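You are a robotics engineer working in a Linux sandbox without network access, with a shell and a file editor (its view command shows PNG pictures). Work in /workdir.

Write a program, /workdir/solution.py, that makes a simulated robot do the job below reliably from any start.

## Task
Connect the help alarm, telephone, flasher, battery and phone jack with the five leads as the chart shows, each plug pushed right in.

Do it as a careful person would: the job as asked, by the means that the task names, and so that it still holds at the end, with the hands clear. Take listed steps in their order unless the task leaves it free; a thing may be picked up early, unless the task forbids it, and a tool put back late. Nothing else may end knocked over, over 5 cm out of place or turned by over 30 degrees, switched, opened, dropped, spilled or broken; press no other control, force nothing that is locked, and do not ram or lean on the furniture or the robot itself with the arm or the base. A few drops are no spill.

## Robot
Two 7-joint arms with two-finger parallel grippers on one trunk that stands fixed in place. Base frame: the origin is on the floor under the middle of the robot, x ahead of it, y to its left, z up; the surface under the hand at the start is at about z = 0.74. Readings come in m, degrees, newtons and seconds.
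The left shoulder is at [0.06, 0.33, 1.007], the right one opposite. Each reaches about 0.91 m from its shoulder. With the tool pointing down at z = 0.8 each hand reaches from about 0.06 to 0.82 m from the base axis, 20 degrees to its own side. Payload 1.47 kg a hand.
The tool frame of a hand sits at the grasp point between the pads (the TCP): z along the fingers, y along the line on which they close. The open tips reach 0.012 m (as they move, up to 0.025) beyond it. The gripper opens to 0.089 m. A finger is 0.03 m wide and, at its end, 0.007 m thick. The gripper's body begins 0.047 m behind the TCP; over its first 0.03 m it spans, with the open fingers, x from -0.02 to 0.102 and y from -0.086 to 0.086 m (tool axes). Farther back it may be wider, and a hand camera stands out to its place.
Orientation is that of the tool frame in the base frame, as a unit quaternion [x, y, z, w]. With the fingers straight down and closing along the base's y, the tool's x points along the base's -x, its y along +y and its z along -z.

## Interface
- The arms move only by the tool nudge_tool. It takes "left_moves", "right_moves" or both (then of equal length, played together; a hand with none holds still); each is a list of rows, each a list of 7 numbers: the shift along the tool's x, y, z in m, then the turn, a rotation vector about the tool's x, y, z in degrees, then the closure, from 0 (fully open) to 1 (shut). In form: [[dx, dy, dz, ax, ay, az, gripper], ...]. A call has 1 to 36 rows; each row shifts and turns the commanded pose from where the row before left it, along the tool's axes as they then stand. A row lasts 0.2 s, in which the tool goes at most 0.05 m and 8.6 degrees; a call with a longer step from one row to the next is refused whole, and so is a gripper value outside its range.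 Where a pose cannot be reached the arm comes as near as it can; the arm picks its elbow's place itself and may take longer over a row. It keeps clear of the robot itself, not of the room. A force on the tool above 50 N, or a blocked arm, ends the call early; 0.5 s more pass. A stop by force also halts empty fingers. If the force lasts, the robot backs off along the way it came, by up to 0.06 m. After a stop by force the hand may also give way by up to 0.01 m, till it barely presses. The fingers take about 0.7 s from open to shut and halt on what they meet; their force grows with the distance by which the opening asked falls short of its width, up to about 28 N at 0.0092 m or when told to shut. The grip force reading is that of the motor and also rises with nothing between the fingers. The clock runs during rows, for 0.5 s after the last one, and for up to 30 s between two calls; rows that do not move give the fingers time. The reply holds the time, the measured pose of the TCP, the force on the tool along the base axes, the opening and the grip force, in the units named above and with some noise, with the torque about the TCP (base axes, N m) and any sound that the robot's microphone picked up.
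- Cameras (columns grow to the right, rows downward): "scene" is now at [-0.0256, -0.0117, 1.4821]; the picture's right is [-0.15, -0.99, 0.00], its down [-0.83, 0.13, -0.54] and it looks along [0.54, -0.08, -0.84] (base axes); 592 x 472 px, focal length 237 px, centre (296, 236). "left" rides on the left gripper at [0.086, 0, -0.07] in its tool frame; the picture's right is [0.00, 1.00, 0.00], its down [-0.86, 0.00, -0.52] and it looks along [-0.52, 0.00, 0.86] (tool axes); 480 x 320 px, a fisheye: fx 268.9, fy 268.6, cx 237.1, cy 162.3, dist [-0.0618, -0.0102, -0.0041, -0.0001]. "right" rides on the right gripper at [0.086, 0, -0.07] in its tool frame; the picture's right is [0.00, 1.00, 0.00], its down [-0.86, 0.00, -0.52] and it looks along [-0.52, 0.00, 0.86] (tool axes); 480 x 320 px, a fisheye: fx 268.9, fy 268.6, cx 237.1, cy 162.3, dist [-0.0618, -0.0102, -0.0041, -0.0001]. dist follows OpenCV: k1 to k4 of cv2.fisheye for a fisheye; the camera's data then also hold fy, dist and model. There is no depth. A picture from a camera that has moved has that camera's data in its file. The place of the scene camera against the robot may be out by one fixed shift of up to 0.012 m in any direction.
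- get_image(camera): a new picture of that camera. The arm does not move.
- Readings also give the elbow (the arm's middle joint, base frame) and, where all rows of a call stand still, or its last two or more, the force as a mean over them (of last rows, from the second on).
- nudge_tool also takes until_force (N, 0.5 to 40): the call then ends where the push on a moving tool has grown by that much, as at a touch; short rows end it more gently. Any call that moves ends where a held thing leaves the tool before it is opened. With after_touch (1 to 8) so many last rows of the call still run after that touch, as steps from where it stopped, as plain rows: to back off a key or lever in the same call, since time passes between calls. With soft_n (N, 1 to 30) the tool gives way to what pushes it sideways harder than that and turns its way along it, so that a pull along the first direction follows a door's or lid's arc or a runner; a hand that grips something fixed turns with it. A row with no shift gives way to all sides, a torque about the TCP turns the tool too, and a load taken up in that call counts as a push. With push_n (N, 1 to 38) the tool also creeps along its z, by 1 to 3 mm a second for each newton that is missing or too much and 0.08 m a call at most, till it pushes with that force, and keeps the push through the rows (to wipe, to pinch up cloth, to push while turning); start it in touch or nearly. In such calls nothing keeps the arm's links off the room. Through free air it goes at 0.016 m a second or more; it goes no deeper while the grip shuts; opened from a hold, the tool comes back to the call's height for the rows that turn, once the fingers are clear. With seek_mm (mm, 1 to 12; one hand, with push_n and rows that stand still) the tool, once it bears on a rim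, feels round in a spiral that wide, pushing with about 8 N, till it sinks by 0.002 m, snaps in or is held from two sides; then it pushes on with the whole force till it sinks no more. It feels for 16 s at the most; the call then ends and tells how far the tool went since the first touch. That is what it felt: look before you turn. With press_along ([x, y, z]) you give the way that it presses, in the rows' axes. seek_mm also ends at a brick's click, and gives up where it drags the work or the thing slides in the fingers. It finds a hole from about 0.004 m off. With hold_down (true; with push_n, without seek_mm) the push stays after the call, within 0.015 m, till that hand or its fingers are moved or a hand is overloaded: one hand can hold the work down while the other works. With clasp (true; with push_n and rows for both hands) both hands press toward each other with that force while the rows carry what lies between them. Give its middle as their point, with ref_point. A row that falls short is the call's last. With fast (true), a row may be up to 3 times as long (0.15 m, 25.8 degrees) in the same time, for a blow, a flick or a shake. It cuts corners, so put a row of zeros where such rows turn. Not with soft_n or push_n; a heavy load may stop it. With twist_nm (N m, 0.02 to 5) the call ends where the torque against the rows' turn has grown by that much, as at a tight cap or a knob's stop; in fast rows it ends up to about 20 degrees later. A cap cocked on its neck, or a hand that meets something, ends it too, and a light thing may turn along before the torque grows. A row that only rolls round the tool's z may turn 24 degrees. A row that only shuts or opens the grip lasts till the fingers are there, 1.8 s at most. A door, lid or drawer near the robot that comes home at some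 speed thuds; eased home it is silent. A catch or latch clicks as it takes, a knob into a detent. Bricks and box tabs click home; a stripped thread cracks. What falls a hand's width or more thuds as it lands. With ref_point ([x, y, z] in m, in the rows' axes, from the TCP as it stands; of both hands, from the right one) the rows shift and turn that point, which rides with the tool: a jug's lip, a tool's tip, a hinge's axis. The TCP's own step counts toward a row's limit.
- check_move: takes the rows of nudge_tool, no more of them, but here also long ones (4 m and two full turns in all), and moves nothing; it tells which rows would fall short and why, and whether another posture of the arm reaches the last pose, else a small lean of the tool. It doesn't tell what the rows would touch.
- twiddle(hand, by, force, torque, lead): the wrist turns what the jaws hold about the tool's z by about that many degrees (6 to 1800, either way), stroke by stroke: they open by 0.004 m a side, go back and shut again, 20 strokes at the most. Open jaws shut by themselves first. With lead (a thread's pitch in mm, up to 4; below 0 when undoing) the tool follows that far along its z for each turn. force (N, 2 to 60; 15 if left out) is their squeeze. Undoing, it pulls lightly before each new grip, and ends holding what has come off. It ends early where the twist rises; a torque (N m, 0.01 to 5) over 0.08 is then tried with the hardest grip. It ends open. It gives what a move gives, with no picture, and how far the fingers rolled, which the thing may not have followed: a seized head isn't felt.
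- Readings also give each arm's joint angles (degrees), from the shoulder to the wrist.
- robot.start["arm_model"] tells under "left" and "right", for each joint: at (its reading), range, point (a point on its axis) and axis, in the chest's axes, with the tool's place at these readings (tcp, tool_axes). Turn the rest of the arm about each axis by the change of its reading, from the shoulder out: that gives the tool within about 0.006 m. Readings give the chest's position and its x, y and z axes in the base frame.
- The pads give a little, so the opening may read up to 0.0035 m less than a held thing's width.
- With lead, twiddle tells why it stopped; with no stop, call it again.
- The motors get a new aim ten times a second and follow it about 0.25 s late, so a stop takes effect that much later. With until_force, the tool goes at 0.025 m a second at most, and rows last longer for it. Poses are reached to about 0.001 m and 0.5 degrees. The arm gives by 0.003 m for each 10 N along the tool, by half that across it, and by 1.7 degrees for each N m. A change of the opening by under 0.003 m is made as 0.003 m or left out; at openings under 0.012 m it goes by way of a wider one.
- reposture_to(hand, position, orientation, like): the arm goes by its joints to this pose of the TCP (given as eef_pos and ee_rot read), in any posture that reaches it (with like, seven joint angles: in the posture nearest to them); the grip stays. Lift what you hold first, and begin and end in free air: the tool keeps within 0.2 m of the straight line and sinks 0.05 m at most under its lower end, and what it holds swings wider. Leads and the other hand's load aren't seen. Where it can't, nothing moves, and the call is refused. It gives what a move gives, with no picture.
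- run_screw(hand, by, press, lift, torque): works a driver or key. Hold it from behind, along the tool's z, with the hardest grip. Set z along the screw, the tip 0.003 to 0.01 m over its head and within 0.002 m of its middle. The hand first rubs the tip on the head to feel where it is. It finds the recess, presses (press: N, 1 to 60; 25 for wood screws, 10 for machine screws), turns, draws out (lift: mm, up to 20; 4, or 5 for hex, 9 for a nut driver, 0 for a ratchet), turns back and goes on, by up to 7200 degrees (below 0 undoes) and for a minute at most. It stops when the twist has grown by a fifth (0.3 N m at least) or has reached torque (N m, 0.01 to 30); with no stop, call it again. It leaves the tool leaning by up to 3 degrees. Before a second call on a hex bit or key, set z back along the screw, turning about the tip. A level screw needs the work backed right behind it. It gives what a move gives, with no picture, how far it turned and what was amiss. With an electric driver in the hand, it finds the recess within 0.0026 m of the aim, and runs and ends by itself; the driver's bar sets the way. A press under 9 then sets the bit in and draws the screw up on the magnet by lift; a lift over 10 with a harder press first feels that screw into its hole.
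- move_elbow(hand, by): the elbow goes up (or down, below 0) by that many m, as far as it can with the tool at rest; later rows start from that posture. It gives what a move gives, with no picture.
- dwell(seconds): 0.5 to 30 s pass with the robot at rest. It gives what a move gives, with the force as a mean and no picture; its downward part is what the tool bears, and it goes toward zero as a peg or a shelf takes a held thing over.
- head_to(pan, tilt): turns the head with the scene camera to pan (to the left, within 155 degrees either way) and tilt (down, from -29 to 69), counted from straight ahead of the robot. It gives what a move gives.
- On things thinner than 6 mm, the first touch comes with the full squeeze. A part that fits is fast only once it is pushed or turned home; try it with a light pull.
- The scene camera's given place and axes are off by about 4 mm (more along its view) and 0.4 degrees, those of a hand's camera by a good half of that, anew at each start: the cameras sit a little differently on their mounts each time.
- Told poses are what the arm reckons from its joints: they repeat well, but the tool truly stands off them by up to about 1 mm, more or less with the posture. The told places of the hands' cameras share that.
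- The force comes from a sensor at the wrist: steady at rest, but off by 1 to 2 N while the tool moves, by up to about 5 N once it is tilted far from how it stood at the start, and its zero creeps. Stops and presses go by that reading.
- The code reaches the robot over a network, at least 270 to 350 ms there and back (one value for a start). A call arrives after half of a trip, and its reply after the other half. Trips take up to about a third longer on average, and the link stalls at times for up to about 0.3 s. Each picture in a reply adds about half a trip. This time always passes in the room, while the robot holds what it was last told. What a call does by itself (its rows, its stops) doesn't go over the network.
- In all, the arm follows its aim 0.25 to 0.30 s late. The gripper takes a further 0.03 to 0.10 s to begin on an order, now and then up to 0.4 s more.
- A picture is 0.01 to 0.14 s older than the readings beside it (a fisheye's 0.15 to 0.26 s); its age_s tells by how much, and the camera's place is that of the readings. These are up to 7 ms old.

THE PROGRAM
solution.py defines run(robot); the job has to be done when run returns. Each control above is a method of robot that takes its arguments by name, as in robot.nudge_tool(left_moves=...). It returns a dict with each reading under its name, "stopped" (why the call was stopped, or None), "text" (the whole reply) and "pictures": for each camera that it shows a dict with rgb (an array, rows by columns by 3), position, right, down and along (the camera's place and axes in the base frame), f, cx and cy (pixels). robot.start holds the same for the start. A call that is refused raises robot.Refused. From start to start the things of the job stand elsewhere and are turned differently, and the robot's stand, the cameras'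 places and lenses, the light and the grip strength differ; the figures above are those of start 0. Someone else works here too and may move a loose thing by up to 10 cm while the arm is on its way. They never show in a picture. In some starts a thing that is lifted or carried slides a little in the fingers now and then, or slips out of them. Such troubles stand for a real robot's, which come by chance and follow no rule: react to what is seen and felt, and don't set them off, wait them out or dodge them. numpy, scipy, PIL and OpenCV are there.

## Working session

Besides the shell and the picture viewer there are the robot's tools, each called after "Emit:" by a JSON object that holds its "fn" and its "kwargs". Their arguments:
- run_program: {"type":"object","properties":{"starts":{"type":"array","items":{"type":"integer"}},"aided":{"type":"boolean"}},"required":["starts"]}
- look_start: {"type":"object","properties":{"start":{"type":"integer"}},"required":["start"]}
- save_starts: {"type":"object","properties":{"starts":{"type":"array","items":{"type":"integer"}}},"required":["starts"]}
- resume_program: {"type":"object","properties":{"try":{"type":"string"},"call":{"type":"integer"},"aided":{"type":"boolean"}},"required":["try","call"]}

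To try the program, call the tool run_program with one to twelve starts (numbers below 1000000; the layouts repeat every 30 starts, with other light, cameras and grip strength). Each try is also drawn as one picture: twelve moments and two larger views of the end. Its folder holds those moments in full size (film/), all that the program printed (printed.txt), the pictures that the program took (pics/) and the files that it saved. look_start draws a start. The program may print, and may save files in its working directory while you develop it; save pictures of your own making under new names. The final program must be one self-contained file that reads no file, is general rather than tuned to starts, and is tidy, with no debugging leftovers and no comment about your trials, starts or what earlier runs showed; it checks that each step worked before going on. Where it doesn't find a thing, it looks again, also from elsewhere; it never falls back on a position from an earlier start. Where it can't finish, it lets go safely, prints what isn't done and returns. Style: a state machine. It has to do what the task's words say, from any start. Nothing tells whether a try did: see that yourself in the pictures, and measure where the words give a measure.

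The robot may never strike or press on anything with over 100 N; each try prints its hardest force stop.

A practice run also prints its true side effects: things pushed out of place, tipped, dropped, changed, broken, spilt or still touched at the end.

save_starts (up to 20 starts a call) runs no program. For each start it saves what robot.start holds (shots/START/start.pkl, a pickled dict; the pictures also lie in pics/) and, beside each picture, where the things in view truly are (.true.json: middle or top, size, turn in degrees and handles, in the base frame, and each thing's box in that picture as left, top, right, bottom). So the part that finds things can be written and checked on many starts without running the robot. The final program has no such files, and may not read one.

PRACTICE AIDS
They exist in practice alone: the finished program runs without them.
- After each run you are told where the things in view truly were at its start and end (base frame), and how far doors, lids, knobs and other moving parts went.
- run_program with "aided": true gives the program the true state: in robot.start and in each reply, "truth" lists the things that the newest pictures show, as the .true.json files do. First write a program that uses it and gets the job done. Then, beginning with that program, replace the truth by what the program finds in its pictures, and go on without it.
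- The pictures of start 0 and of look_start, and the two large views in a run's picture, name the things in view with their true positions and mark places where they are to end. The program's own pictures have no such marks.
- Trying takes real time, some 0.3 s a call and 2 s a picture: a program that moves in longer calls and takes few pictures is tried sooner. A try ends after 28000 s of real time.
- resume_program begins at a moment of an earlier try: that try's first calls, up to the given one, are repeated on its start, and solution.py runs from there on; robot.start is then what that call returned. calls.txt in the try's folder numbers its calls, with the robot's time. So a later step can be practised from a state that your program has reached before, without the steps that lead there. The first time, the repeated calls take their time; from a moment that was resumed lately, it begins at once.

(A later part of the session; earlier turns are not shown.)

```bash
cd /workdir && ls && wc -l src/*.py && cat src/a_head.py src/b_vision.py
```

```text
__pycache__
an1.py
build.sh
cal.pkl
cal1.py
cal2.py
cam.py
cm1.py
data.py
ev1.py
ev2.py
faces009.pkl
k2.py
kin.py
lg.py
lib.py
mont.py
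pics
runs
shots
sock0.pkl
solution.py
src
st1.py
st2.py
st3.py
st4.py
st5.py
st6.py
st7.py
start0
tt.pkl
tt.py
v
vis1.py
vis2.py
vis3.py
  136 src/a_head.py
  383 src/b_vision.py
  260 src/c_arm.py
   81 src/d_geo.py
  449 src/e_job.py
   52 src/z_debug.py
 1361 total
"""Wire up the help station: five leads, ten plugs, each pushed right into its socket.

All poses are in the robot's base frame, in metres; angles are in degrees. A flat pose is
(x, y, yaw), where yaw is the way in which a plug points or is pushed into a device's face.
"""
from collections import Counter, namedtuple
from dataclasses import dataclass
from enum import Enum, auto

import cv2
import numpy as np
from scipy.spatial.transform import Rotation

# --------------------------------------------------------------------------- the things

TABLE = 0.740
PLUG_AXIS = 0.0065      # height of a lying plug's axis over the table
SOCKET_AXIS = 0.036     # height of every socket over the table
BODY = 0.026            # length of a plug's body

Kind = namedtuple("Kind", "width nose hole keyed")
FLAT = Kind(width=0.015, nose=0.0125, hole=(0.013, 0.009), keyed=True)
PIN = Kind(width=0.013, nose=0.014, hole=(0.004, 0.004), keyed=False)
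BARREL = Kind(width=0.013, nose=0.010, hole=(0.006, 0.006), keyed=False)

FIXED = np.inf

# Friction is the push (N) that a device takes before it slides.
# Lettering is given by its width, foot and head; a mark on a device's top by its shade, its
# stretch forward and to the left of the face's middle, and its height.
Socket = namedtuple("Socket", "side kind label")
Device = namedtuple("Device", "shade width depth height peak foot friction title labels mark sockets")
DEVICES = {
    "help alarm": Device(
        "pale", 0.216, 0.13, 0.081, 0.089, 0.005, 8.0, (0.081, 0.068, 0.0765), (0.0505, 0.059),
        ("red", (0.046, 0.084), (-0.060, -0.024), 0.089),
        {"LINE": Socket(0.078, FLAT, 0.025), "PHONE": Socket(0.026, FLAT, 0.038),
         "BELL": Socket(-0.026, PIN, 0.029), "POWER": Socket(-0.078, BARREL, 0.038)}),
    "battery": Device(
        "charcoal", 0.114, 0.16, 0.087, 0.087, 0.006, 20.0, (0.057, 0.0725, 0.082), (0.051, 0.059),
        ("pale", (0.060, 0.098), (-0.034, 0.034), 0.087),
        {"12 V": Socket(0.028, BARREL, 0.022), "5 V": Socket(-0.028, BARREL, 0.016)}),
    "flasher": Device(
        "pale", 0.116, 0.09, 0.080, 0.145, 0.002, FIXED, (0.054, 0.066, 0.0745), (0.049, 0.057),
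        ("orange", (0.030, 0.060), (-0.015, 0.015), 0.112),
        {"BELL": Socket(0.028, PIN, 0.029), "POWER": Socket(-0.028, BARREL, 0.038)}),
    "telephone": Device(
        "pale", 0.146, 0.15, 0.081, 0.109, 0.0055, 7.5, (0.074, 0.0665, 0.075), (0.0505, 0.059),
        ("keys", (0.045, 0.105), (-0.050, 0.006), 0.085),
        {"LINE": Socket(0.0, FLAT, 0.025)}),
    "phone jack": Device(
        "pale", 0.057, 0.05, 0.080, 0.080, 0.0025, FIXED, (0.049, 0.068, 0.0735), (0.049, 0.0575),
        ("wood", (0.062, 0.075), (-0.020, 0.020), 0.080),
        {"LINE": Socket(0.0, FLAT, 0.025)}),
}

# The chart: the two sockets that each lead joins.
CHART = {
    "red": (("help alarm", "POWER"), ("battery", "12 V")),
    "black": (("battery", "5 V"), ("flasher", "POWER")),
    "blue": (("help alarm", "PHONE"), ("telephone", "LINE")),
    "grey": (("help alarm", "LINE"), ("phone jack", "LINE")),
    "yellow": (("help alarm", "BELL"), ("flasher", "BELL")),
}

# Shades are told by brightness, warmth and greenness against the table's wood (log ratios).
# Each rule names one of these, a value that is not yet the shade and one that plainly is.
BRIGHT, WARM, GREEN = range(3)
SHADES = {
    "red": [(GREEN, -0.17, -0.42), (WARM, -0.60, -0.30)],
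    "yellow": [(GREEN, 0.13, 0.37)],
    "blue": [(WARM, -0.75, -1.20)],
    "grey": [(WARM, -0.25, -0.55), (WARM, -1.25, -0.95), (BRIGHT, -0.15, 0.20)],
    "black": [(WARM, -0.15, -0.45), (WARM, -1.20, -0.90), (BRIGHT, 0.00, -0.30)],
    "orange": [(WARM, 0.25, 0.55), (GREEN, -0.25, -0.10), (GREEN, 0.35, 0.20)],
    "pale": [(WARM, -0.12, -0.28), (BRIGHT, -0.45, -0.10)],
    "charcoal": [(BRIGHT, -0.45, -0.80)],
}
# Warmth and greenness of each lead's plugs, for telling how much of a pixel a plug covers.
TINTS = {"red": (0.50, -0.54), "yellow": (0.64, 0.42), "blue": (-1.55, -0.12),
         "grey": (-0.66, -0.07), "black": (-0.56, -0.08)}

UP = np.array([0.0, 0.0, 1.0])


def kind_of(colour):
    device, label = CHART[colour][0]
    return DEVICES[device].sockets[label].kind


def socket_of(end):
    return DEVICES[end[0]].sockets[end[1]]


def ahead(yaw):
    return np.array([np.cos(np.radians(yaw)), np.sin(np.radians(yaw)), 0.0])


def leftward(yaw):
    return ahead(yaw + 90)


def wrap(angle):
    return (angle + 180) % 360 - 180


def place(poses, points):
    """Base coordinates of points (forward, left, height over the table) of things at flat poses."""
    poses, points = np.asarray(poses, float)[..., None, :], np.atleast_2d(points)
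    cos, sin = np.cos(np.radians(poses[..., 2])), np.sin(np.radians(poses[..., 2]))
    x = poses[..., 0] + cos * points[:, 0] - sin * points[:, 1]
    y = poses[..., 1] + sin * points[:, 0] + cos * points[:, 1]
    return np.stack([x, y, np.broadcast_to(TABLE + points[:, 2], x.shape)], -1)


def spot(pose, forward=0.0, left=0.0, height=0.0):
    return place(pose, (forward, left, height))[0]


def local(pose, points):
    """Forward and left coordinates of points as seen from a flat pose."""
    offset = np.asarray(points)[..., :2] - np.asarray(pose)[:2]
    return offset @ np.array([ahead(pose[2])[:2], leftward(pose[2])[:2]]).T


def lattice(*axes):
    return np.stack(np.meshgrid(*axes, indexing="ij"), -1).reshape(-1, len(axes)).astype(float)


def span(low, high, step):
    return np.linspace(low, high, max(2, int(round(abs(high - low) / step)) + 1))


def ramp(values, low, high):
    return np.clip((values - low) / (high - low), 0, 1)


# --------------------------------------------------------------------------- seeing

CAMERA_PLACE = np.array([0.0853, 0.0001, -0.0711])
CAMERA_AXES = np.array([[0, -0.8561, -0.5168], [1, 0, 0], [0, -0.5168, 0.8561]])

# Outline of an open finger in the tool frame (mm): ends of each edge, and a point inside it.
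FINGER_EDGES = [
    ((10.9, 44.4, 9.7), (-10.5, 44.4, 9.6), 8), ((-14.0, 44.4, 5.0), (-14.0, 44.4, -20.8), 10),
    ((15, 53.0, -11.4), (15, 53.1, -25.6), 7), ((15, 52.1, 5.9), (15, 52.1, -3.3), 4),
    ((15, 47.0, 9.9), (15, 49.5, 9.7), 3), ((15, 63.2, -43.0), (15, 67.3, -47.2), 4),
    ((15, 56.5, -30.9), (15, 58.5, -31.2), 3),
]
FINGER_MIDDLE = (6, 44.4, -8)
LINK_MIDDLE = (15, 56, -44)


def fisheye(picture, rays):
    """Pixels at which a hand camera sees rays given in its own axes."""
    radius = np.hypot(rays[..., 0], rays[..., 1]) + 1e-9
    angle = np.minimum(np.arctan2(radius, rays[..., 2]), 1.35)
    square = angle * angle
    k1, k2, k3, k4 = picture["dist"]
    scale = angle * (1 + square * (k1 + square * (k2 + square * (k3 + square * k4)))) / radius
    return np.stack([picture["cx"] + picture["f"] * scale * rays[..., 0],
                     picture["cy"] + picture["fy"] * scale * rays[..., 1]], -1)


def sample(image, pixels):
    """Values of a float image at an array (rows, columns, 2) of pixels; zero outside it."""
    pixels = pixels.astype(np.float32)
    return np.vstack([cv2.remap(image, pixels[i:i + 20000], None, cv2.INTER_LINEAR)
                      for i in range(0, len(pixels), 20000)])


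def blur(image, sigma):
    return cv2.GaussianBlur(image.astype(np.float32), (0, 0), sigma)


def camera_mount(picture):
    """Where the camera truly sits in the tool frame, from the outline of the open fingers."""
    def pixels(points):
        return fisheye(picture, (points - CAMERA_PLACE) @ CAMERA_AXES)

    points, normals = [], []
    for start, end, count in FINGER_EDGES:
        for mirror in np.array([[1e-3, 1e-3, 1e-3], [1e-3, -1e-3, 1e-3]]):
            edge = np.linspace(start, end, count) * mirror
            along = pixels(edge[-1]) - pixels(edge[0])
            normal = along[::-1] * [1, -1] / np.linalg.norm(along)
            inside = pixels(mirror * (LINK_MIDDLE if start[2] < -30 else FINGER_MIDDLE))
            points.append(edge)
            normals += [normal * np.sign((pixels(edge).mean(0) - inside) @ normal)] * count
    points, normals = np.vstack(points), np.array(normals)
    grey = blur(np.sqrt(picture["rgb"].mean(2)), 1.0)
    best = np.zeros(4)      # the camera's shift, and how far blur has swollen the outline
    for step, reach in ((1e-3, 11), (4e-4, 2), (1.5e-4, 2), (5e-5, 2)):
        steps = np.arange(-reach, reach + 1) * step
        tries = best + lattice(steps, steps, steps, steps * 1000 if reach == 2 else [0])
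        outline = pixels(points - tries[:, None, :3]) + normals * tries[:, None, 3:]
        contrast = sample(grey, outline + 1.5 * normals) - sample(grey, outline - 1.5 * normals)
        scores = np.tanh(contrast / 4).mean(1)
        best = tries[scores.argmax()]
    return CAMERA_PLACE + best[:3], scores.max()


def finger_reach(opening):
    """How far the finger tips stand beyond the TCP."""
    return np.interp(opening, [0.03, 0.053, 0.072, 0.089], [0.025, 0.022, 0.018, 0.012])


class View:
    """A hand camera's picture with its true place, turned into maps that patterns are read from."""

    def __init__(self, picture, tcp, mount, opening):
        self.picture = picture
        self.axes = np.array([picture["right"], picture["down"], picture["along"]], float).T
        tool = self.axes @ CAMERA_AXES.T
        self.position = tcp + tool @ mount
        rows, columns = np.indices(picture["rgb"].shape[:2])
        self.seen = (np.hypot(columns - picture["cx"], rows - picture["cy"]) < 243).astype(np.float32)
        tip, half = finger_reach(opening), opening / 2
        for side in (-1, 1):
            pad = lattice([-0.016, 0.016], [half - 0.0005, half + 0.010], [tip - 0.04, tip])
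            link = np.vstack([lattice([-0.016, 0.016], [half + 0.001, half + 0.020], [tip - 0.039]),
                              lattice([-0.016, 0.020], [0.008 + half / 2, 0.050 + half / 1.5], [-0.047])])
            for part in (pad, link):
                self.hide(tcp + (part * [1, side, 1]) @ tool.T)
        self.tone = self.against_wood()
        self.maps = {}

    def against_wood(self):
        """Brightness, warmth and greenness of each pixel against those of the wood near it."""
        red, green, blue = np.log(blur(self.picture["rgb"], 0.7) + 4).transpose(2, 0, 1)
        tone = np.dstack([(red + green + blue) / 3, red - blue, green - (red + blue) / 2])
        wood = np.array([4.3, 0.73, 0.08])
        for reach in ((1.2, 0.28, 0.09), (0.8, 0.15, 0.06), (0.8, 0.15, 0.06)):
            bare = (np.abs(tone - wood) < reach).all(2) & (self.seen > 0)
            if bare.any():
                wood = np.median(tone[bare], 0)
        near = (blur(tone * bare[..., None], 18) + 0.03 * wood) / (blur(bare, 18) + 0.03)[..., None]
        return (tone - near).astype(np.float32)

    def project(self, points):
        return fisheye(self.picture, (points - self.position) @ self.axes)

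    def sharpness(self, points):
        """1 for points near the camera and the picture's middle, falling to 0 where small things blur."""
        radius = np.linalg.norm(self.project(points) - (self.picture["cx"], self.picture["cy"]), axis=-1)
        return ramp(radius, 215, 130) * ramp(np.linalg.norm(points - self.position, axis=-1), 0.55, 0.33)

    def hide(self, corners):
        """Leave out what the convex body with these corners covers."""
        ends = np.array([(a, b) for a in corners for b in corners])
        edges = np.linspace(ends[:, 0], ends[:, 1], 7).reshape(-1, 3)
        if (((edges - self.position) @ self.axes)[:, 2] > 0).any():
            cv2.fillConvexPoly(self.seen, cv2.convexHull(np.round(self.project(edges)).astype(np.int32)), 0)

    def map(self, name):
        """For each pixel, how well (0 to 1) it answers to the name."""
        if name not in self.maps:
            self.maps[name] = self.make_map(name).astype(np.float32)
        return self.maps[name]

    def make_map(self, name):
        if name.startswith("not "):
            return 1 - self.map(name[4:])
        if name in SHADES:
            return np.prod([ramp(self.tone[..., part], *limits) for part, *limits in SHADES[name]], 0)
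        if name == "wood":
            bright, warm, green = self.tone.transpose(2, 0, 1)
            tint = np.maximum(np.hypot(warm, 1.5 * green), -warm - 0.4 * bright)
            return ramp(tint, 0.38, 0.12) * ramp(bright, -1.0, -0.55)
        if name.endswith(" tint"):
            full = np.array(TINTS[name[:-5]]) * (1, 1.5)
            tint = self.tone[..., 1:] * (1, 1.5)
            share = tint @ full / (full @ full)
            return ramp(share, 0.15, 0.85) * ramp(np.linalg.norm(tint - share[..., None] * full, axis=2), 0.6, 0.3)
        if name == "keys":
            return ramp(blur(self.map("dark print"), 5), 0.08, 0.25) * self.map("not wood")
        grey = blur(self.picture["rgb"].mean(2), 0.7)
        disc = cv2.getStructuringElement(cv2.MORPH_ELLIPSE, (19, 19))
        if name == "dark print":
            ground = cv2.morphologyEx(grey, cv2.MORPH_CLOSE, disc)
            return ramp((ground - grey) / (ground + 10), 0.04, 0.6)
        ground = cv2.morphologyEx(grey, cv2.MORPH_OPEN, disc)
        return ramp((grey - ground) / (ground + 25), 0.06, 0.8)

    def read(self, name, points):
        """The map's values at rows of points, and how far each point is in sight."""
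        pixels = self.project(points)
        seen = sample(self.seen, pixels)
        return sample(self.map(name), pixels) * seen, seen

    def score(self, pattern, poses, needed=0.7):
        """How well a pattern fits at each pose; a part of it that is mostly out of sight counts less."""
        total = 0
        for name, points, weight in pattern:
            values, seen = self.read(name, place(poses, points))
            total = total + weight * values.sum(1) / np.maximum(seen.sum(1), needed * len(points))
        return total

    def refine(self, pattern, pose, levels, needed=0.7):
        """Climb to the best fit near a pose; each level gives a shift, a turn and their multiples."""
        for shift, turn, count in levels:
            steps = np.arange(-count, count + 1)
            moves = lattice(steps * shift, steps * shift, steps * turn)
            poses = np.column_stack([place(pose, moves)[:, :2], pose[2] + moves[:, 2]])
            scores = self.score(pattern, poses, needed)
            pose = poses[scores.argmax()]
        return pose, scores.max()


# --------------------------------------------------------------------------- finding devices

def on_face(sides, heights):
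    return lattice([0], sides, heights)


def oval(side, width, height, square):
    """Points on an outline round a socket's middle."""
    angles = np.radians(np.arange(0, 360, 22.5))
    rim = np.column_stack([np.cos(angles), np.sin(angles)])
    if square:
        rim /= np.abs(rim).max(1, keepdims=True)
    rim = rim * (width / 2, height / 2) + (side, SOCKET_AXIS)
    return np.column_stack([np.zeros(len(rim)), rim])


def socket_pattern(device, sockets, weight):
    """Dark holes in a light face, or light rings on a dark one."""
    def outlines(*margins):
        return np.vstack([oval(s.side, s.kind.hole[0] + 2 * m, s.kind.hole[1] + 2 * m, s.kind.keyed)
                          for s in sockets for m in margins])

    if device.shade == "charcoal":
        return [("light print", outlines(0.0006), 2 * weight),
                ("light print", outlines(-0.002, 0.003), -2 * weight)]
    return [("dark print", outlines(-0.0007), weight), ("dark print", outlines(0.0012), -weight)]


def face_pattern(device, margin, taken=()):
    """A device's front: its colour over the wood, its lettering and its free sockets."""
    ink = "light print" if device.shade == "charcoal" else "dark print"
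    half = device.width / 2 - margin - 0.002
    sides = span(-half, half, device.width / 24)
    words = [(0.0, *device.title)] + [(s.side, s.label, *device.labels) for s in device.sockets.values()]
    letters, borders = [], []
    for side, width, foot, head in words:
        across = span(side - width / 2 + 0.001, side + width / 2 - 0.001, 0.002 + margin / 2)
        upright = span(foot + 0.001, head - 0.001, 0.003)
        letters.append(on_face(across, upright))
        borders += [on_face(across, [foot - 0.003]), on_face(across[::2], [head + 0.003]),
                    on_face([side - width / 2 - 0.003, side + width / 2 + 0.003], np.repeat(upright, 2))]
    pattern = [("wood", on_face(sides, [device.foot - margin]), 0.5),
               ("not wood", on_face(sides, [device.foot + margin]), 0.5),
               (ink, np.vstack(letters), 1.5), (ink, np.vstack(borders), -1.5)]
    free = [socket for label, socket in device.sockets.items() if label not in taken]
    return pattern + (socket_pattern(device, free, 1.0) if free else [])


def block_pattern(device):
    """A face of the right shade and width that stands on the wood, with the device's mark on top."""
    half = device.width / 2
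    sides = np.linspace(-half + 0.006, half - 0.006, 8)
    shade, forward, left, height = device.mark
    return [("wood", on_face(sides, [-0.012]), 0.5),
            (device.shade, on_face(sides, [0.014, 0.026, 0.063]), 1.0),
            ("wood", on_face([-half - 0.011, half + 0.011], [0.0, 0.008]), 0.3),
            (shade, lattice(np.linspace(*forward, 3), np.linspace(*left, 4), [height]), 0.7)]


def box(pose, forward, left, height):
    return place(pose, lattice(forward, left, height))


def device_box(name, pose, margin=0.0):
    device = DEVICES[name]
    half = device.width / 2 + margin + (0.018 if device.friction == FIXED else 0)
    return box(pose, [-margin, device.depth], [-half, half], [0, device.height])


def fit_face(view, name, pose, taken=(), needed=0.7):
    """The exact pose of a face that is known to within a centimetre, and the fit's score."""
    device = DEVICES[name]
    pose, _ = view.refine(face_pattern(device, 0.005, taken), pose, [(0.003, 2.5, 4), (0.0015, 1.2, 2)], needed)
    return view.refine(face_pattern(device, 0.002, taken), pose,
                       [(0.0008, 0.6, 3), (0.0003, 0.3, 2), (0.00012, 0.12, 2)], needed)


def rated_face(view, name, pose, taken=()):
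    """Like fit_face, with a score for the whole device (about 3 or more if it is plainly there)."""
    device = DEVICES[name]
    pose, score = fit_face(view, name, pose, taken)
    no_holes = 0.4 if len(taken) == len(device.sockets) else 0.0
    return pose, 0.7 * score + no_holes + view.score(block_pattern(device), pose[None])[0]


def find_face(view, name, taken=()):
    """Search a whole view for a device's face; gives its pose and its score."""
    device = DEVICES[name]
    cells = lattice(span(0.30, 0.95, 0.006), span(-0.70, 0.70, 0.007), [0])
    scores = view.score([("wood", on_face([-0.01, 0.01], [-0.012]), 0.5),
                         (device.shade, on_face([-0.012, 0.012], [0.014, 0.026]), 0.5)], cells)
    cells = cells[np.argsort(-scores)[:2000]]
    poses = (cells[:, None] + lattice([0], [0], span(-56, 56, 7))).reshape(-1, 3)
    scores = view.score(block_pattern(device), poses)
    finds = []
    for _ in range(3):
        guess = poses[scores.argmax()]
        scores[np.linalg.norm(poses[:, :2] - guess[:2], axis=1) < 0.015] = -1
        finds.append(rated_face(view, name, guess, taken))
    return max(finds, key=lambda find: find[1])


def sight_socket(view, name, label, face, taken):
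    """A face's pose from close by, set sideways by the one hole; the score is that of the hole."""
    device = DEVICES[name]
    pattern = face_pattern(device, 0.002, taken) + socket_pattern(device, [device.sockets[label]], 1.0)
    face, _ = view.refine(pattern, face, [(0.001, 0.7, 5), (0.0003, 0.3, 2), (0.00012, 0.12, 2)], 0.35)
    moves = lattice(span(-0.002, 0.002, 0.0002), span(-0.002, 0.002, 0.0001), [0])
    poses = np.column_stack([place(face, moves)[:, :2], np.full(len(moves), face[2])])
    scores = view.score(socket_pattern(device, [device.sockets[label]], 1.0), poses, 0.5)
    best = moves[scores >= scores.max() - 0.1 * abs(scores.max())].mean(0)
    note("hole", best * 1000)
    return np.array([*spot(face, 0, best[1])[:2], face[2]]), scores.max()


# --------------------------------------------------------------------------- finding plugs

def on_plug(forward, left):
    return lattice(forward, left, [PLUG_AXIS])


def plug_pattern(colour):
    """A thick stretch of the lead's colour with the thin boot and cord on one end only."""
    other = "not " + colour
    cord = lattice(span(-0.044, -0.026, 0.003), [0], [0.004])
    beyond = span(0.020, 0.030, 0.005) + (0.011 if colour == "grey" else 0)
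    return [(colour, on_plug(span(-0.011, 0.011, 0.0037), [-0.004, 0, 0.004]), 0.30),
            (colour, on_plug([-0.021, -0.017], [0]), 0.08),
            ("not wood", cord, 0.14),
            (other, on_plug(span(-0.010, 0.010, 0.005), [-0.013, 0.013]), 0.18),
            (other, on_plug([-0.030, -0.025, -0.020], [-0.0075, 0.0075]), 0.12),
            (other, on_plug(beyond, [-0.003, 0, 0.003]), 0.10),
            ("wood", on_plug([-0.03, 0, 0.03], [-0.022, 0.022]), 0.08)]


def outline_pattern(colour, view, pose):
    """Points just inside and just outside the outline that a plug's body shows in this view."""
    kind = kind_of(colour)
    slope = np.abs(local(pose, view.position)) / (view.position[2] - TABLE - PLUG_AXIS)
    end = BODY / 2 + PLUG_AXIS * slope[0] * (1 if kind.keyed else 0.6)
    half = kind.width / 2 + PLUG_AXIS * slope[1] if kind.keyed else PLUG_AXIS * np.hypot(1, slope[1])

    def ring(margin):
        points = [on_plug(span(-0.011, 0.011, 0.002), [-half - margin, half + margin]),
                  on_plug([-end - margin] * 3, [-0.0055, 0.0055]),
                  on_plug(span(-0.024, -0.018, 0.002), [-0.003 - margin, 0.003 + margin])]
        if colour != "grey":
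            points.append(on_plug([end + margin], span(-0.005, 0.005, 0.002)))
        return np.vstack(points)

    return [(f"{colour} tint", ring(-0.001), 0.5), (f"not {colour} tint", ring(0.001), 0.5)]


def plug_score(view, colour, pose):
    """From 0 to 1: how surely a plug of this colour lies at the pose."""
    def share(name, forward, left):
        return view.score([(name, on_plug(forward, left), 1.0)], pose[None], 0.8)[0]

    body = span(-0.010, 0.010, 0.002)
    thick = min(share(colour, body, [-0.0035, 0, 0.0035]) + 0.1, share(f"{colour} tint", body, [-0.0045, 0.0045]))
    corded = share("not wood", span(-0.034, -0.024, 0.002), [0])
    on_table = min(share("wood", span(-0.04, 0.01, 0.01), side * span(0.018, 0.04, 0.007)) for side in (-1, 1))
    gates = ramp(thick, 0.4, 0.75) * ramp(corded, 0.1, 0.5) * ramp(on_table, 0.1, 0.4)
    return gates * view.score(plug_pattern(colour), pose[None], 0.9)[0]


def find_plugs(view, colour):
    """Poses of the plugs of a colour that lie in a view, each with its score, the best first."""
    xs, ys = span(0.15, 0.90, 0.003), span(-0.70, 0.70, 0.003)
    cells = lattice(xs, ys, [TABLE + PLUG_AXIS]).reshape(len(xs), len(ys), 3)
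    thick = blur(view.read(colour, cells)[0], 1.3) * ramp(blur(view.read("wood", cells)[0], 6), 0.1, 0.4)
    thick *= view.sharpness(cells) > 0
    found = []
    for _ in range(7):
        row, column = np.unravel_index(thick.argmax(), thick.shape)
        if thick[row, column] < 0.4:
            break
        cv2.circle(thick, (int(column), int(row)), 5, 0, -1)
        steps = span(-0.012, 0.012, 0.003)
        poses = lattice(xs[row] + steps, ys[column] + steps, np.arange(-180, 180, 12))
        pose = poses[view.score(plug_pattern(colour), poses, 0.9).argmax()]
        pose, _ = view.refine(outline_pattern(colour, view, pose), pose,
                              [(0.0012, 3, 3), (0.0005, 1.2, 2), (0.0002, 0.5, 2)])
        found.append((pose, plug_score(view, colour, pose) * (0.8 + 0.2 * view.sharpness(spot(pose)))))
    return apart(found)


def apart(found):
    """The best of each group of finds (pose, score, ...) that are the same plug."""
    kept = []
    for find in sorted(found, key=lambda find: -find[1]):
        if all((np.abs(local(other[0], find[0])) > (0.03, 0.009)).any() for other in kept):
            kept.append(find)
    return kept


def bare(views, poses):
    """For each pose, whether a view shows only wood where a plug and the fingers would be."""
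    zone = lattice(span(-0.036, 0.032, 0.003), span(-0.027, 0.027, 0.003), [0.002])
    shares = [view.read("wood", place(poses, zone)) for view in views]
    return np.any([(wood.mean(1) > 0.97) & (view.sharpness(place(poses, (0, 0, 0))[:, 0]) > 0.3)
                   for (wood, _), view in zip(shares, views)], 0)


def clutter(view, plug, grip):
    """The share of the table under the fingers of a grip that other things take up."""
    front = BODY / 2 - SET_BACK + grip.along
    sides = span(0.011, grip.opening / 2 + 0.008, 0.001)
    zone = lattice(span(front - 0.031, front + 0.001, 0.001), np.r_[-sides, sides], [0.003])
    return float((view.read("not wood", place(plug[None], zone))[0] > 0.6).mean())
```

```bash
cd /workdir && cat src/c_arm.py src/d_geo.py
```

```text
# --------------------------------------------------------------------------- the arms

Pose = namedtuple("Pose", "position axes")

FULL_OPENING = 0.089
ENTRY = 0.97            # height of the TCP at which an arm may change its posture
OVER = 0.92             # height of the TCP at which a hand passes over everything on the table
ELBOW_IN = 0.11         # an elbow stays this far from the middle
ELBOW_OUT = {1: 0.41, -1: 0.52}     # and this near to it; there is a wall on the left
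JOINT_ROOM = np.array([10, 10, 10, 5, 10, 10, 13])      # degrees kept from each joint's limits
ELBOW_UP_JOINTS = np.radians([0, -15, 0, 135, 0, 45, 0])


class Setback(Exception):
    """A step did not work out; the job goes on from a fresh look at the table."""


def tool_pose(position, yaw, pitch):
    """Fingers down and tipped forward by the pitch, with the camera behind them looking ahead."""
    axes = Rotation.from_euler("ZY", [yaw, 180 - pitch], degrees=True).as_matrix()
    return Pose(np.array(position, float), axes)


def shifted(pose, shift):
    return Pose(pose.position + shift, pose.axes)


def at_height(pose, height):
    return shifted(pose, UP * (height - pose.position[2]))


def trace(poses, shift, turn):
    """The poses after the first along straight stretches, at most a shift and a turn apart."""
    steps = []
    for start, end in zip(poses, poses[1:]):
        way = end.position - start.position
        spin = Rotation.from_matrix(end.axes @ start.axes.T).as_rotvec()
        count = int(np.ceil(max(np.linalg.norm(way) / shift, np.degrees(np.linalg.norm(spin)) / turn, 1e-6)))
        steps += [Pose(start.position + way * part, Rotation.from_rotvec(spin * part).as_matrix() @ start.axes)
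                  for part in np.arange(1, count + 1) / count]
    return steps


class Chain:
    """An arm's kinematics, for many postures at once (rows of joint angles in radians)."""

    def __init__(self, model, chest, side):
        self.zero, self.limits = np.radians(model["at"]), np.radians(model["range"])
        self.points, self.tcp = np.array(model["point"]) + chest, np.array(model["tcp"]) + chest
        self.axes = np.array(model["axis"]) / np.linalg.norm(model["axis"], axis=1, keepdims=True)
        self.tool, self.side = np.array(model["tool_axes"]).T, side

    def forward(self, joints):
        """The tool's position and axes, the Jacobian and the elbow."""
        turn, shift = np.tile(np.eye(3), (len(joints), 1, 1)), np.zeros((len(joints), 3))
        points, axes = [], []
        for point, axis, angles in zip(self.points, self.axes, (joints - self.zero).T):
            points.append(turn @ point + shift)
            axes.append(turn @ axis)
            turn = turn @ Rotation.from_rotvec(angles[:, None] * axis).as_matrix()
            shift = points[-1] - turn @ point
        position = turn @ self.tcp + shift
        jacobian = np.stack([np.hstack([np.cross(a, position - p), a]) for a, p in zip(axes, points)], -1)
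        return position, turn @ self.tool, jacobian, points[3]

    def solve(self, joints, pose, rounds=2):
        """The nearest postures that reach a pose, as the arm itself would come to them."""
        for _ in range(rounds):
            position, axes, jacobian, _ = self.forward(joints)
            spin = Rotation.from_matrix(pose.axes @ axes.transpose(0, 2, 1)).as_rotvec()
            error = np.hstack([pose.position - position, spin])[..., None]
            across = jacobian.transpose(0, 2, 1)
            change = (across @ np.linalg.solve(jacobian @ across + 2e-5 * np.eye(6), error))[..., 0]
            joints = joints + change / np.maximum(1, np.abs(change).max(1, keepdims=True) / 0.4)
        return joints

    def postures(self, pose):
        """Postures that reach a pose, in order from the elbow swung one way to the other."""
        reach = pose.position - self.points[0]
        joints = ELBOW_UP_JOINTS[None] - np.arctan2(reach[1], reach[0]) * np.eye(7)[0]
        position, axes, _, _ = self.forward(joints)
        joints[0, 6] -= Rotation.from_matrix(axes[0].T @ pose.axes).as_rotvec()[2]
        for step in trace([Pose(position[0], self.forward(joints)[1][0]), pose], 0.06, 15):
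            joints = self.solve(joints, step)
        found, joints, way = [joints[0]], np.repeat(joints, 2, 0), np.outer([1, -1], np.eye(7)[0])
        for _ in range(20):
            free = np.linalg.svd(self.forward(joints)[2])[2][:, -1]
            way = free * np.sign((free * way).sum(1, keepdims=True))
            joints = self.solve(joints + 0.16 * way, pose)
            found = [joints[0], *found, joints[1]]
        return np.array(found)

    def follow(self, joints, route):
        """The joint angles passed on a route from each posture, and whether the arm can go that way."""
        passed, able = [], np.ones(len(joints), bool)
        for pose in [route[0]] + trace(route, 0.04, 12):
            joints = self.solve(joints, pose)
            position, _, _, elbow = self.forward(joints)
            out, hand_out = self.side * elbow[:, 1], self.side * pose.position[1]
            able &= (np.linalg.norm(position - pose.position, axis=1) < 0.001) & (elbow[:, 2] > 1.02) \
                & (ELBOW_IN < out) & (out < max(ELBOW_OUT[self.side], hand_out - 0.12))
            passed.append(joints)
        return np.array(passed), able

    def room(self, passed):
        """How many degrees each joint keeps from its limits."""
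        return np.degrees(np.minimum(passed - self.limits[:, 0], self.limits[:, 1] - passed).min(0))

    def plan(self, route):
        """The posture in which to begin a route so that no joint nears a limit, and its cost."""
        passed, able = self.follow(self.postures(route[-1]), route[::-1])
        able[1:-1] &= able[:-2] & able[2:]
        passed[..., 6] -= 2 * np.pi * np.round((passed[..., 6].min(0) + passed[..., 6].max(0)) / (4 * np.pi))
        room = self.room(passed)
        cost = 3 * (ramp(room, 30, 0) ** 2).sum(1) + np.abs(np.linspace(-1, 1, len(able)))
        cost[~able | (room < JOINT_ROOM).any(1)] = np.inf
        return passed[-1, cost.argmin()], cost.min()


class Rig:
    """The robot, with the newest readings that it gave and the sounds that it has heard."""

    def __init__(self, robot):
        self.robot, self.readings, self.sounds = robot, robot.start, set()
        self.left, self.right = Arm(self, "left"), Arm(self, "right")
        self.arms = (self.left, self.right)

    def call(self, control, **arguments):
        try:
            reply = getattr(self.robot, control)(**arguments)
        except self.robot.Refused as refusal:
            raise Setback(f"{control} was refused: {refusal}") from refusal
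        if "left_eef_pos" in reply:
            self.readings = reply
        self.sounds.update(word for word in ("snap", "pop") if word in str(reply.get("heard", "")))
        return reply

    def play(self, rows, **options):
        """Run rows for one or both arms, in as many calls as they take, or until one is stopped."""
        length = max(len(own) for own in rows.values())
        rows = {arm: own + [arm.still()] * (length - len(own)) for arm, own in rows.items()}
        for first in range(0, length, 36):
            reply = self.call("nudge_tool", **options,
                              **{f"{arm.name}_moves": own[first:first + 36] for arm, own in rows.items()})
            if reply["stopped"]:
                break
        return reply

    def other(self, arm):
        return self.right if arm is self.left else self.left


class Arm:
    """One arm with its gripper and camera."""

    def __init__(self, rig, name):
        self.rig, self.name, self.side = rig, name, 1 if name == "left" else -1
        self.chain = Chain(rig.readings["arm_model"][name], np.array(rig.readings["chest position"]), self.side)
        self.closure, self.strain = 0.0, np.zeros(3)
        self.mount, self.mount_score = CAMERA_PLACE, 0.0

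    def reading(self, key):
        return np.array(self.rig.readings[f"{self.name}_{key}"], float)

    @property
    def pose(self):
        return Pose(self.reading("eef_pos"), Rotation.from_quat(self.reading("ee_rot")).as_matrix())

    @property
    def opening(self):
        return float(self.reading("width"))

    @property
    def force(self):
        return self.reading("mean force" if f"{self.name}_mean force" in self.rig.readings else "contact_force")

    def still(self):
        return [0.0] * 6 + [self.closure]

    def rows(self, waypoints, step=0.04):
        poses = [self.pose] + trace([self.pose, *waypoints], step, 8)
        return [[*map(float, a.axes.T @ (b.position - a.position)),
                 *map(float, Rotation.from_matrix(a.axes.T @ b.axes).as_rotvec(degrees=True)), self.closure]
                for a, b in zip(poses, poses[1:])]

    def move(self, *waypoints, step=0.04, **options):
        """Go through the waypoints and come to rest, or stop early on the way."""
        return self.rig.play({self: self.rows(waypoints, step) + [self.still()] * 2}, **options)

    def go(self, *waypoints, step=0.04, **options):
        """Like move, but the last waypoint has to be reached."""
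        reply = self.move(*waypoints, step=step, **options)
        self.confirm(waypoints[-1], reply)

    def confirm(self, pose, reply):
        askew = Rotation.from_matrix(self.pose.axes.T @ pose.axes).magnitude()
        if reply["stopped"] or np.linalg.norm(self.pose.position - pose.position) > 0.006 or askew > 0.05:
            raise Setback(f"the {self.name} hand did not get where it was sent ({reply['stopped']})")

    def nudge(self, shift, step=0.04, **options):
        return self.move(shifted(self.pose, shift), step=step, **options)

    def press(self, shift):
        """Shift the hand's aim against something, keeping count of how far the hand lags behind it."""
        before = self.pose.position
        reply = self.nudge(shift, step=0.006)
        self.strain = self.strain + shift - (self.pose.position - before)
        if reply["stopped"]:
            self.strain = np.zeros(3)
            raise Setback(f"the {self.name} hand was stopped ({reply['stopped']})")

    def relax(self):
        if self.strain.any():
            self.nudge(-self.strain, step=0.008)
            self.strain = np.zeros(3)

    def give(self, force):
        """Roughly how far the hand yields to a force; it does so most by a swing about the shoulder."""
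        out = (self.pose.position - self.chain.points[0]) * (1, 1, 0)
        soft = 0.57 * out / np.linalg.norm(out) + 0.82 * UP
        return 0.00025 * force + 0.0008 * soft * (soft @ force)

    def aim_fingers(self, opening):
        """Ask for an opening; the fingers go there during the next move."""
        self.closure = float(np.clip(1 - opening / FULL_OPENING, 0, 1))

    def set_fingers(self, opening):
        self.aim_fingers(opening)
        self.rig.play({self: [self.still()] * 3})

    def can_follow(self, route):
        """Whether the arm can go along a route from its present posture."""
        passed, able = self.chain.follow(np.radians(self.reading("joint angles"))[None], [self.pose, *route])
        return able[0] and (self.chain.room(passed) > JOINT_ROOM - 3).all()

    def rise(self):
        """Go up clear of the table, and a little towards the shoulder if the arm is stretched."""
        if self.pose.position[2] < ENTRY - 0.015:
            reach = (self.pose.position - self.chain.points[0]) * (1, 1, 0)
            back = reach * min(0, 0.62 / np.linalg.norm(reach) - 1)
            self.move(at_height(self.pose, max(self.pose.position[2], OVER - 0.03)),
                      at_height(shifted(self.pose, back), ENTRY))

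    def enter(self, pose, joints):
        """Rise, then take up a pose in a planned posture."""
        self.rise()
        reply = self.rig.call("reposture_to", hand=self.name, position=pose.position.tolist(),
                              orientation=Rotation.from_matrix(pose.axes).as_quat().tolist(),
                              like=np.degrees(joints).tolist())
        self.confirm(pose, reply)

    def look(self, calibrate=False):
        picture = self.rig.call("get_image", camera=self.name)["pictures"][self.name]
        if calibrate and self.opening > FULL_OPENING - 0.001:
            mount, score = camera_mount(picture)
            if score > self.mount_score:
                self.mount, self.mount_score = mount, score
        return View(picture, self.pose.position, self.mount, self.opening)


# --------------------------------------------------------------------------- ways and grasps

FINGER_HALF = 0.015     # half a finger's width
TIP = 0.025             # how far the tips of nearly shut fingers stand beyond the TCP
SET_BACK = 0.004        # the fingers' front edge is this far behind the plug's shoulder
LOOK_RISE = 0.075       # a plug is looked at from this far over its grasp
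CARRY_HEIGHT = 0.060    # of a carried plug's axis over the table
STAND_OFF = 0.032       # from a held plug's shoulder to the face, when the socket is sighted

# How a plug is taken: the hand's pitch, how far forward of the usual place on the plug,
# how high the finger tips stay over the table, and the opening with which they come down.
Grip = namedtuple("Grip", "pitch along gap opening")
FIRM_GRIPS = [Grip(pitch, 0.0, 0.001, 0.031) for pitch in (7, 2, 13)]
# These stay over cords that lie beside a plug, and only serve to move it to a clear place.
LIGHT_GRIPS = [Grip(0, 0.002, 0.0045, 0.025), Grip(0, -0.023, 0.004, 0.018), Grip(0, 0.019, 0.0045, 0.025)]

# Corners of the fingers, the gripper's body, the camera and the wrist in the tool frame.
HAND = np.vstack([lattice([-0.015, 0.015], [-0.026, 0.026], [TIP, -0.01]),
                  lattice([-0.020, 0.040], [-0.065, 0, 0.065], [-0.047]),
                  lattice([0.070, 0.102], [-0.030, 0.030], [-0.047]),
                  lattice([-0.040], [-0.025, 0.025], [-0.10])])


def holding(shoulder, yaw, grip):
    """The hand's pose when the shoulder of the plug that it holds is at a point."""
    cos, sin = np.cos(np.radians(grip.pitch)), np.sin(np.radians(grip.pitch))
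    forward = FINGER_HALF * cos + TIP * sin + SET_BACK - grip.along
    down = TIP * cos + FINGER_HALF * sin + grip.gap - PLUG_AXIS
    return tool_pose(shoulder - forward * ahead(yaw) + down * UP, yaw, grip.pitch)


def grasp_pose(plug, grip):
    return holding(spot(plug, BODY / 2, 0, PLUG_AXIS), plug[2], grip)


def socket_pose(face, socket, grip, gap):
    return holding(spot(face, -gap, socket.side, SOCKET_AXIS), face[2], grip)


def nose_reach(colour, grip):
    """How far a held plug's nose stands ahead of the fingers."""
    return max(0.0, SET_BACK - grip.along + kind_of(colour).nose)


def clear_of_devices(poses, faces, nose=0.0, margin=0.006):
    """Whether the hand, with a plug's nose ahead of its fingers, keeps off the devices at all poses."""
    corners = np.vstack([HAND, [-FINGER_HALF - nose, 0, TIP]])
    points = np.vstack([pose.position + corners @ pose.axes.T for pose in poses])
    heights = points[:, 2] - TABLE
    for name, face in faces.items():
        device = DEVICES[name]
        forward, left = local(face, points).T
        within = (np.abs(left) < device.width / 2 + margin) & (forward < device.depth + margin)
        if (within & (forward > -margin) & (heights < device.height + margin)).any() or \
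                (within & (forward > 0.015 - margin) & (heights < device.peak + margin)).any():
            return False
    return True


def carry_route(start, end, faces, nose):
    """Waypoints that lift a plug, take it across clear of the devices and end at a pose."""
    height = TABLE + CARRY_HEIGHT + TIP - PLUG_AXIS
    lifted, over = at_height(start, height), at_height(end, height)
    back = -ahead(np.mean([face[2] for face in faces.values()]))
    for detour in (0.0, 0.025, 0.05, 0.09, 0.14):
        route = [lifted, shifted(lifted, back * detour), shifted(over, back * detour), over]
        if clear_of_devices(trace(route, 0.012, 8)[2:-1] or [over], faces, nose):
            return [lifted, over, end] if detour == 0 else route + [end]
    return None


def press_routes(face, device, socket):
    """Ways for the left hand's shut fingers down onto a device's top, leaning away from the right hand."""
    point = spot(face, device.depth / 2 + 0.022, min(socket.side + 0.097, 0.062, device.width / 2 - 0.022), device.height)
    for lean in (28, 40, 52):
        for turn in (-68, -58):
            pose = tool_pose(point, face[2] + turn + 180, -lean)
            pose = shifted(pose, -pose.axes @ (-FINGER_HALF, 0, TIP))
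            over = shifted(pose, 0.05 * UP)
            yield [at_height(shifted(over, -0.09 * ahead(face[2] + turn)), ENTRY), over, pose]
```

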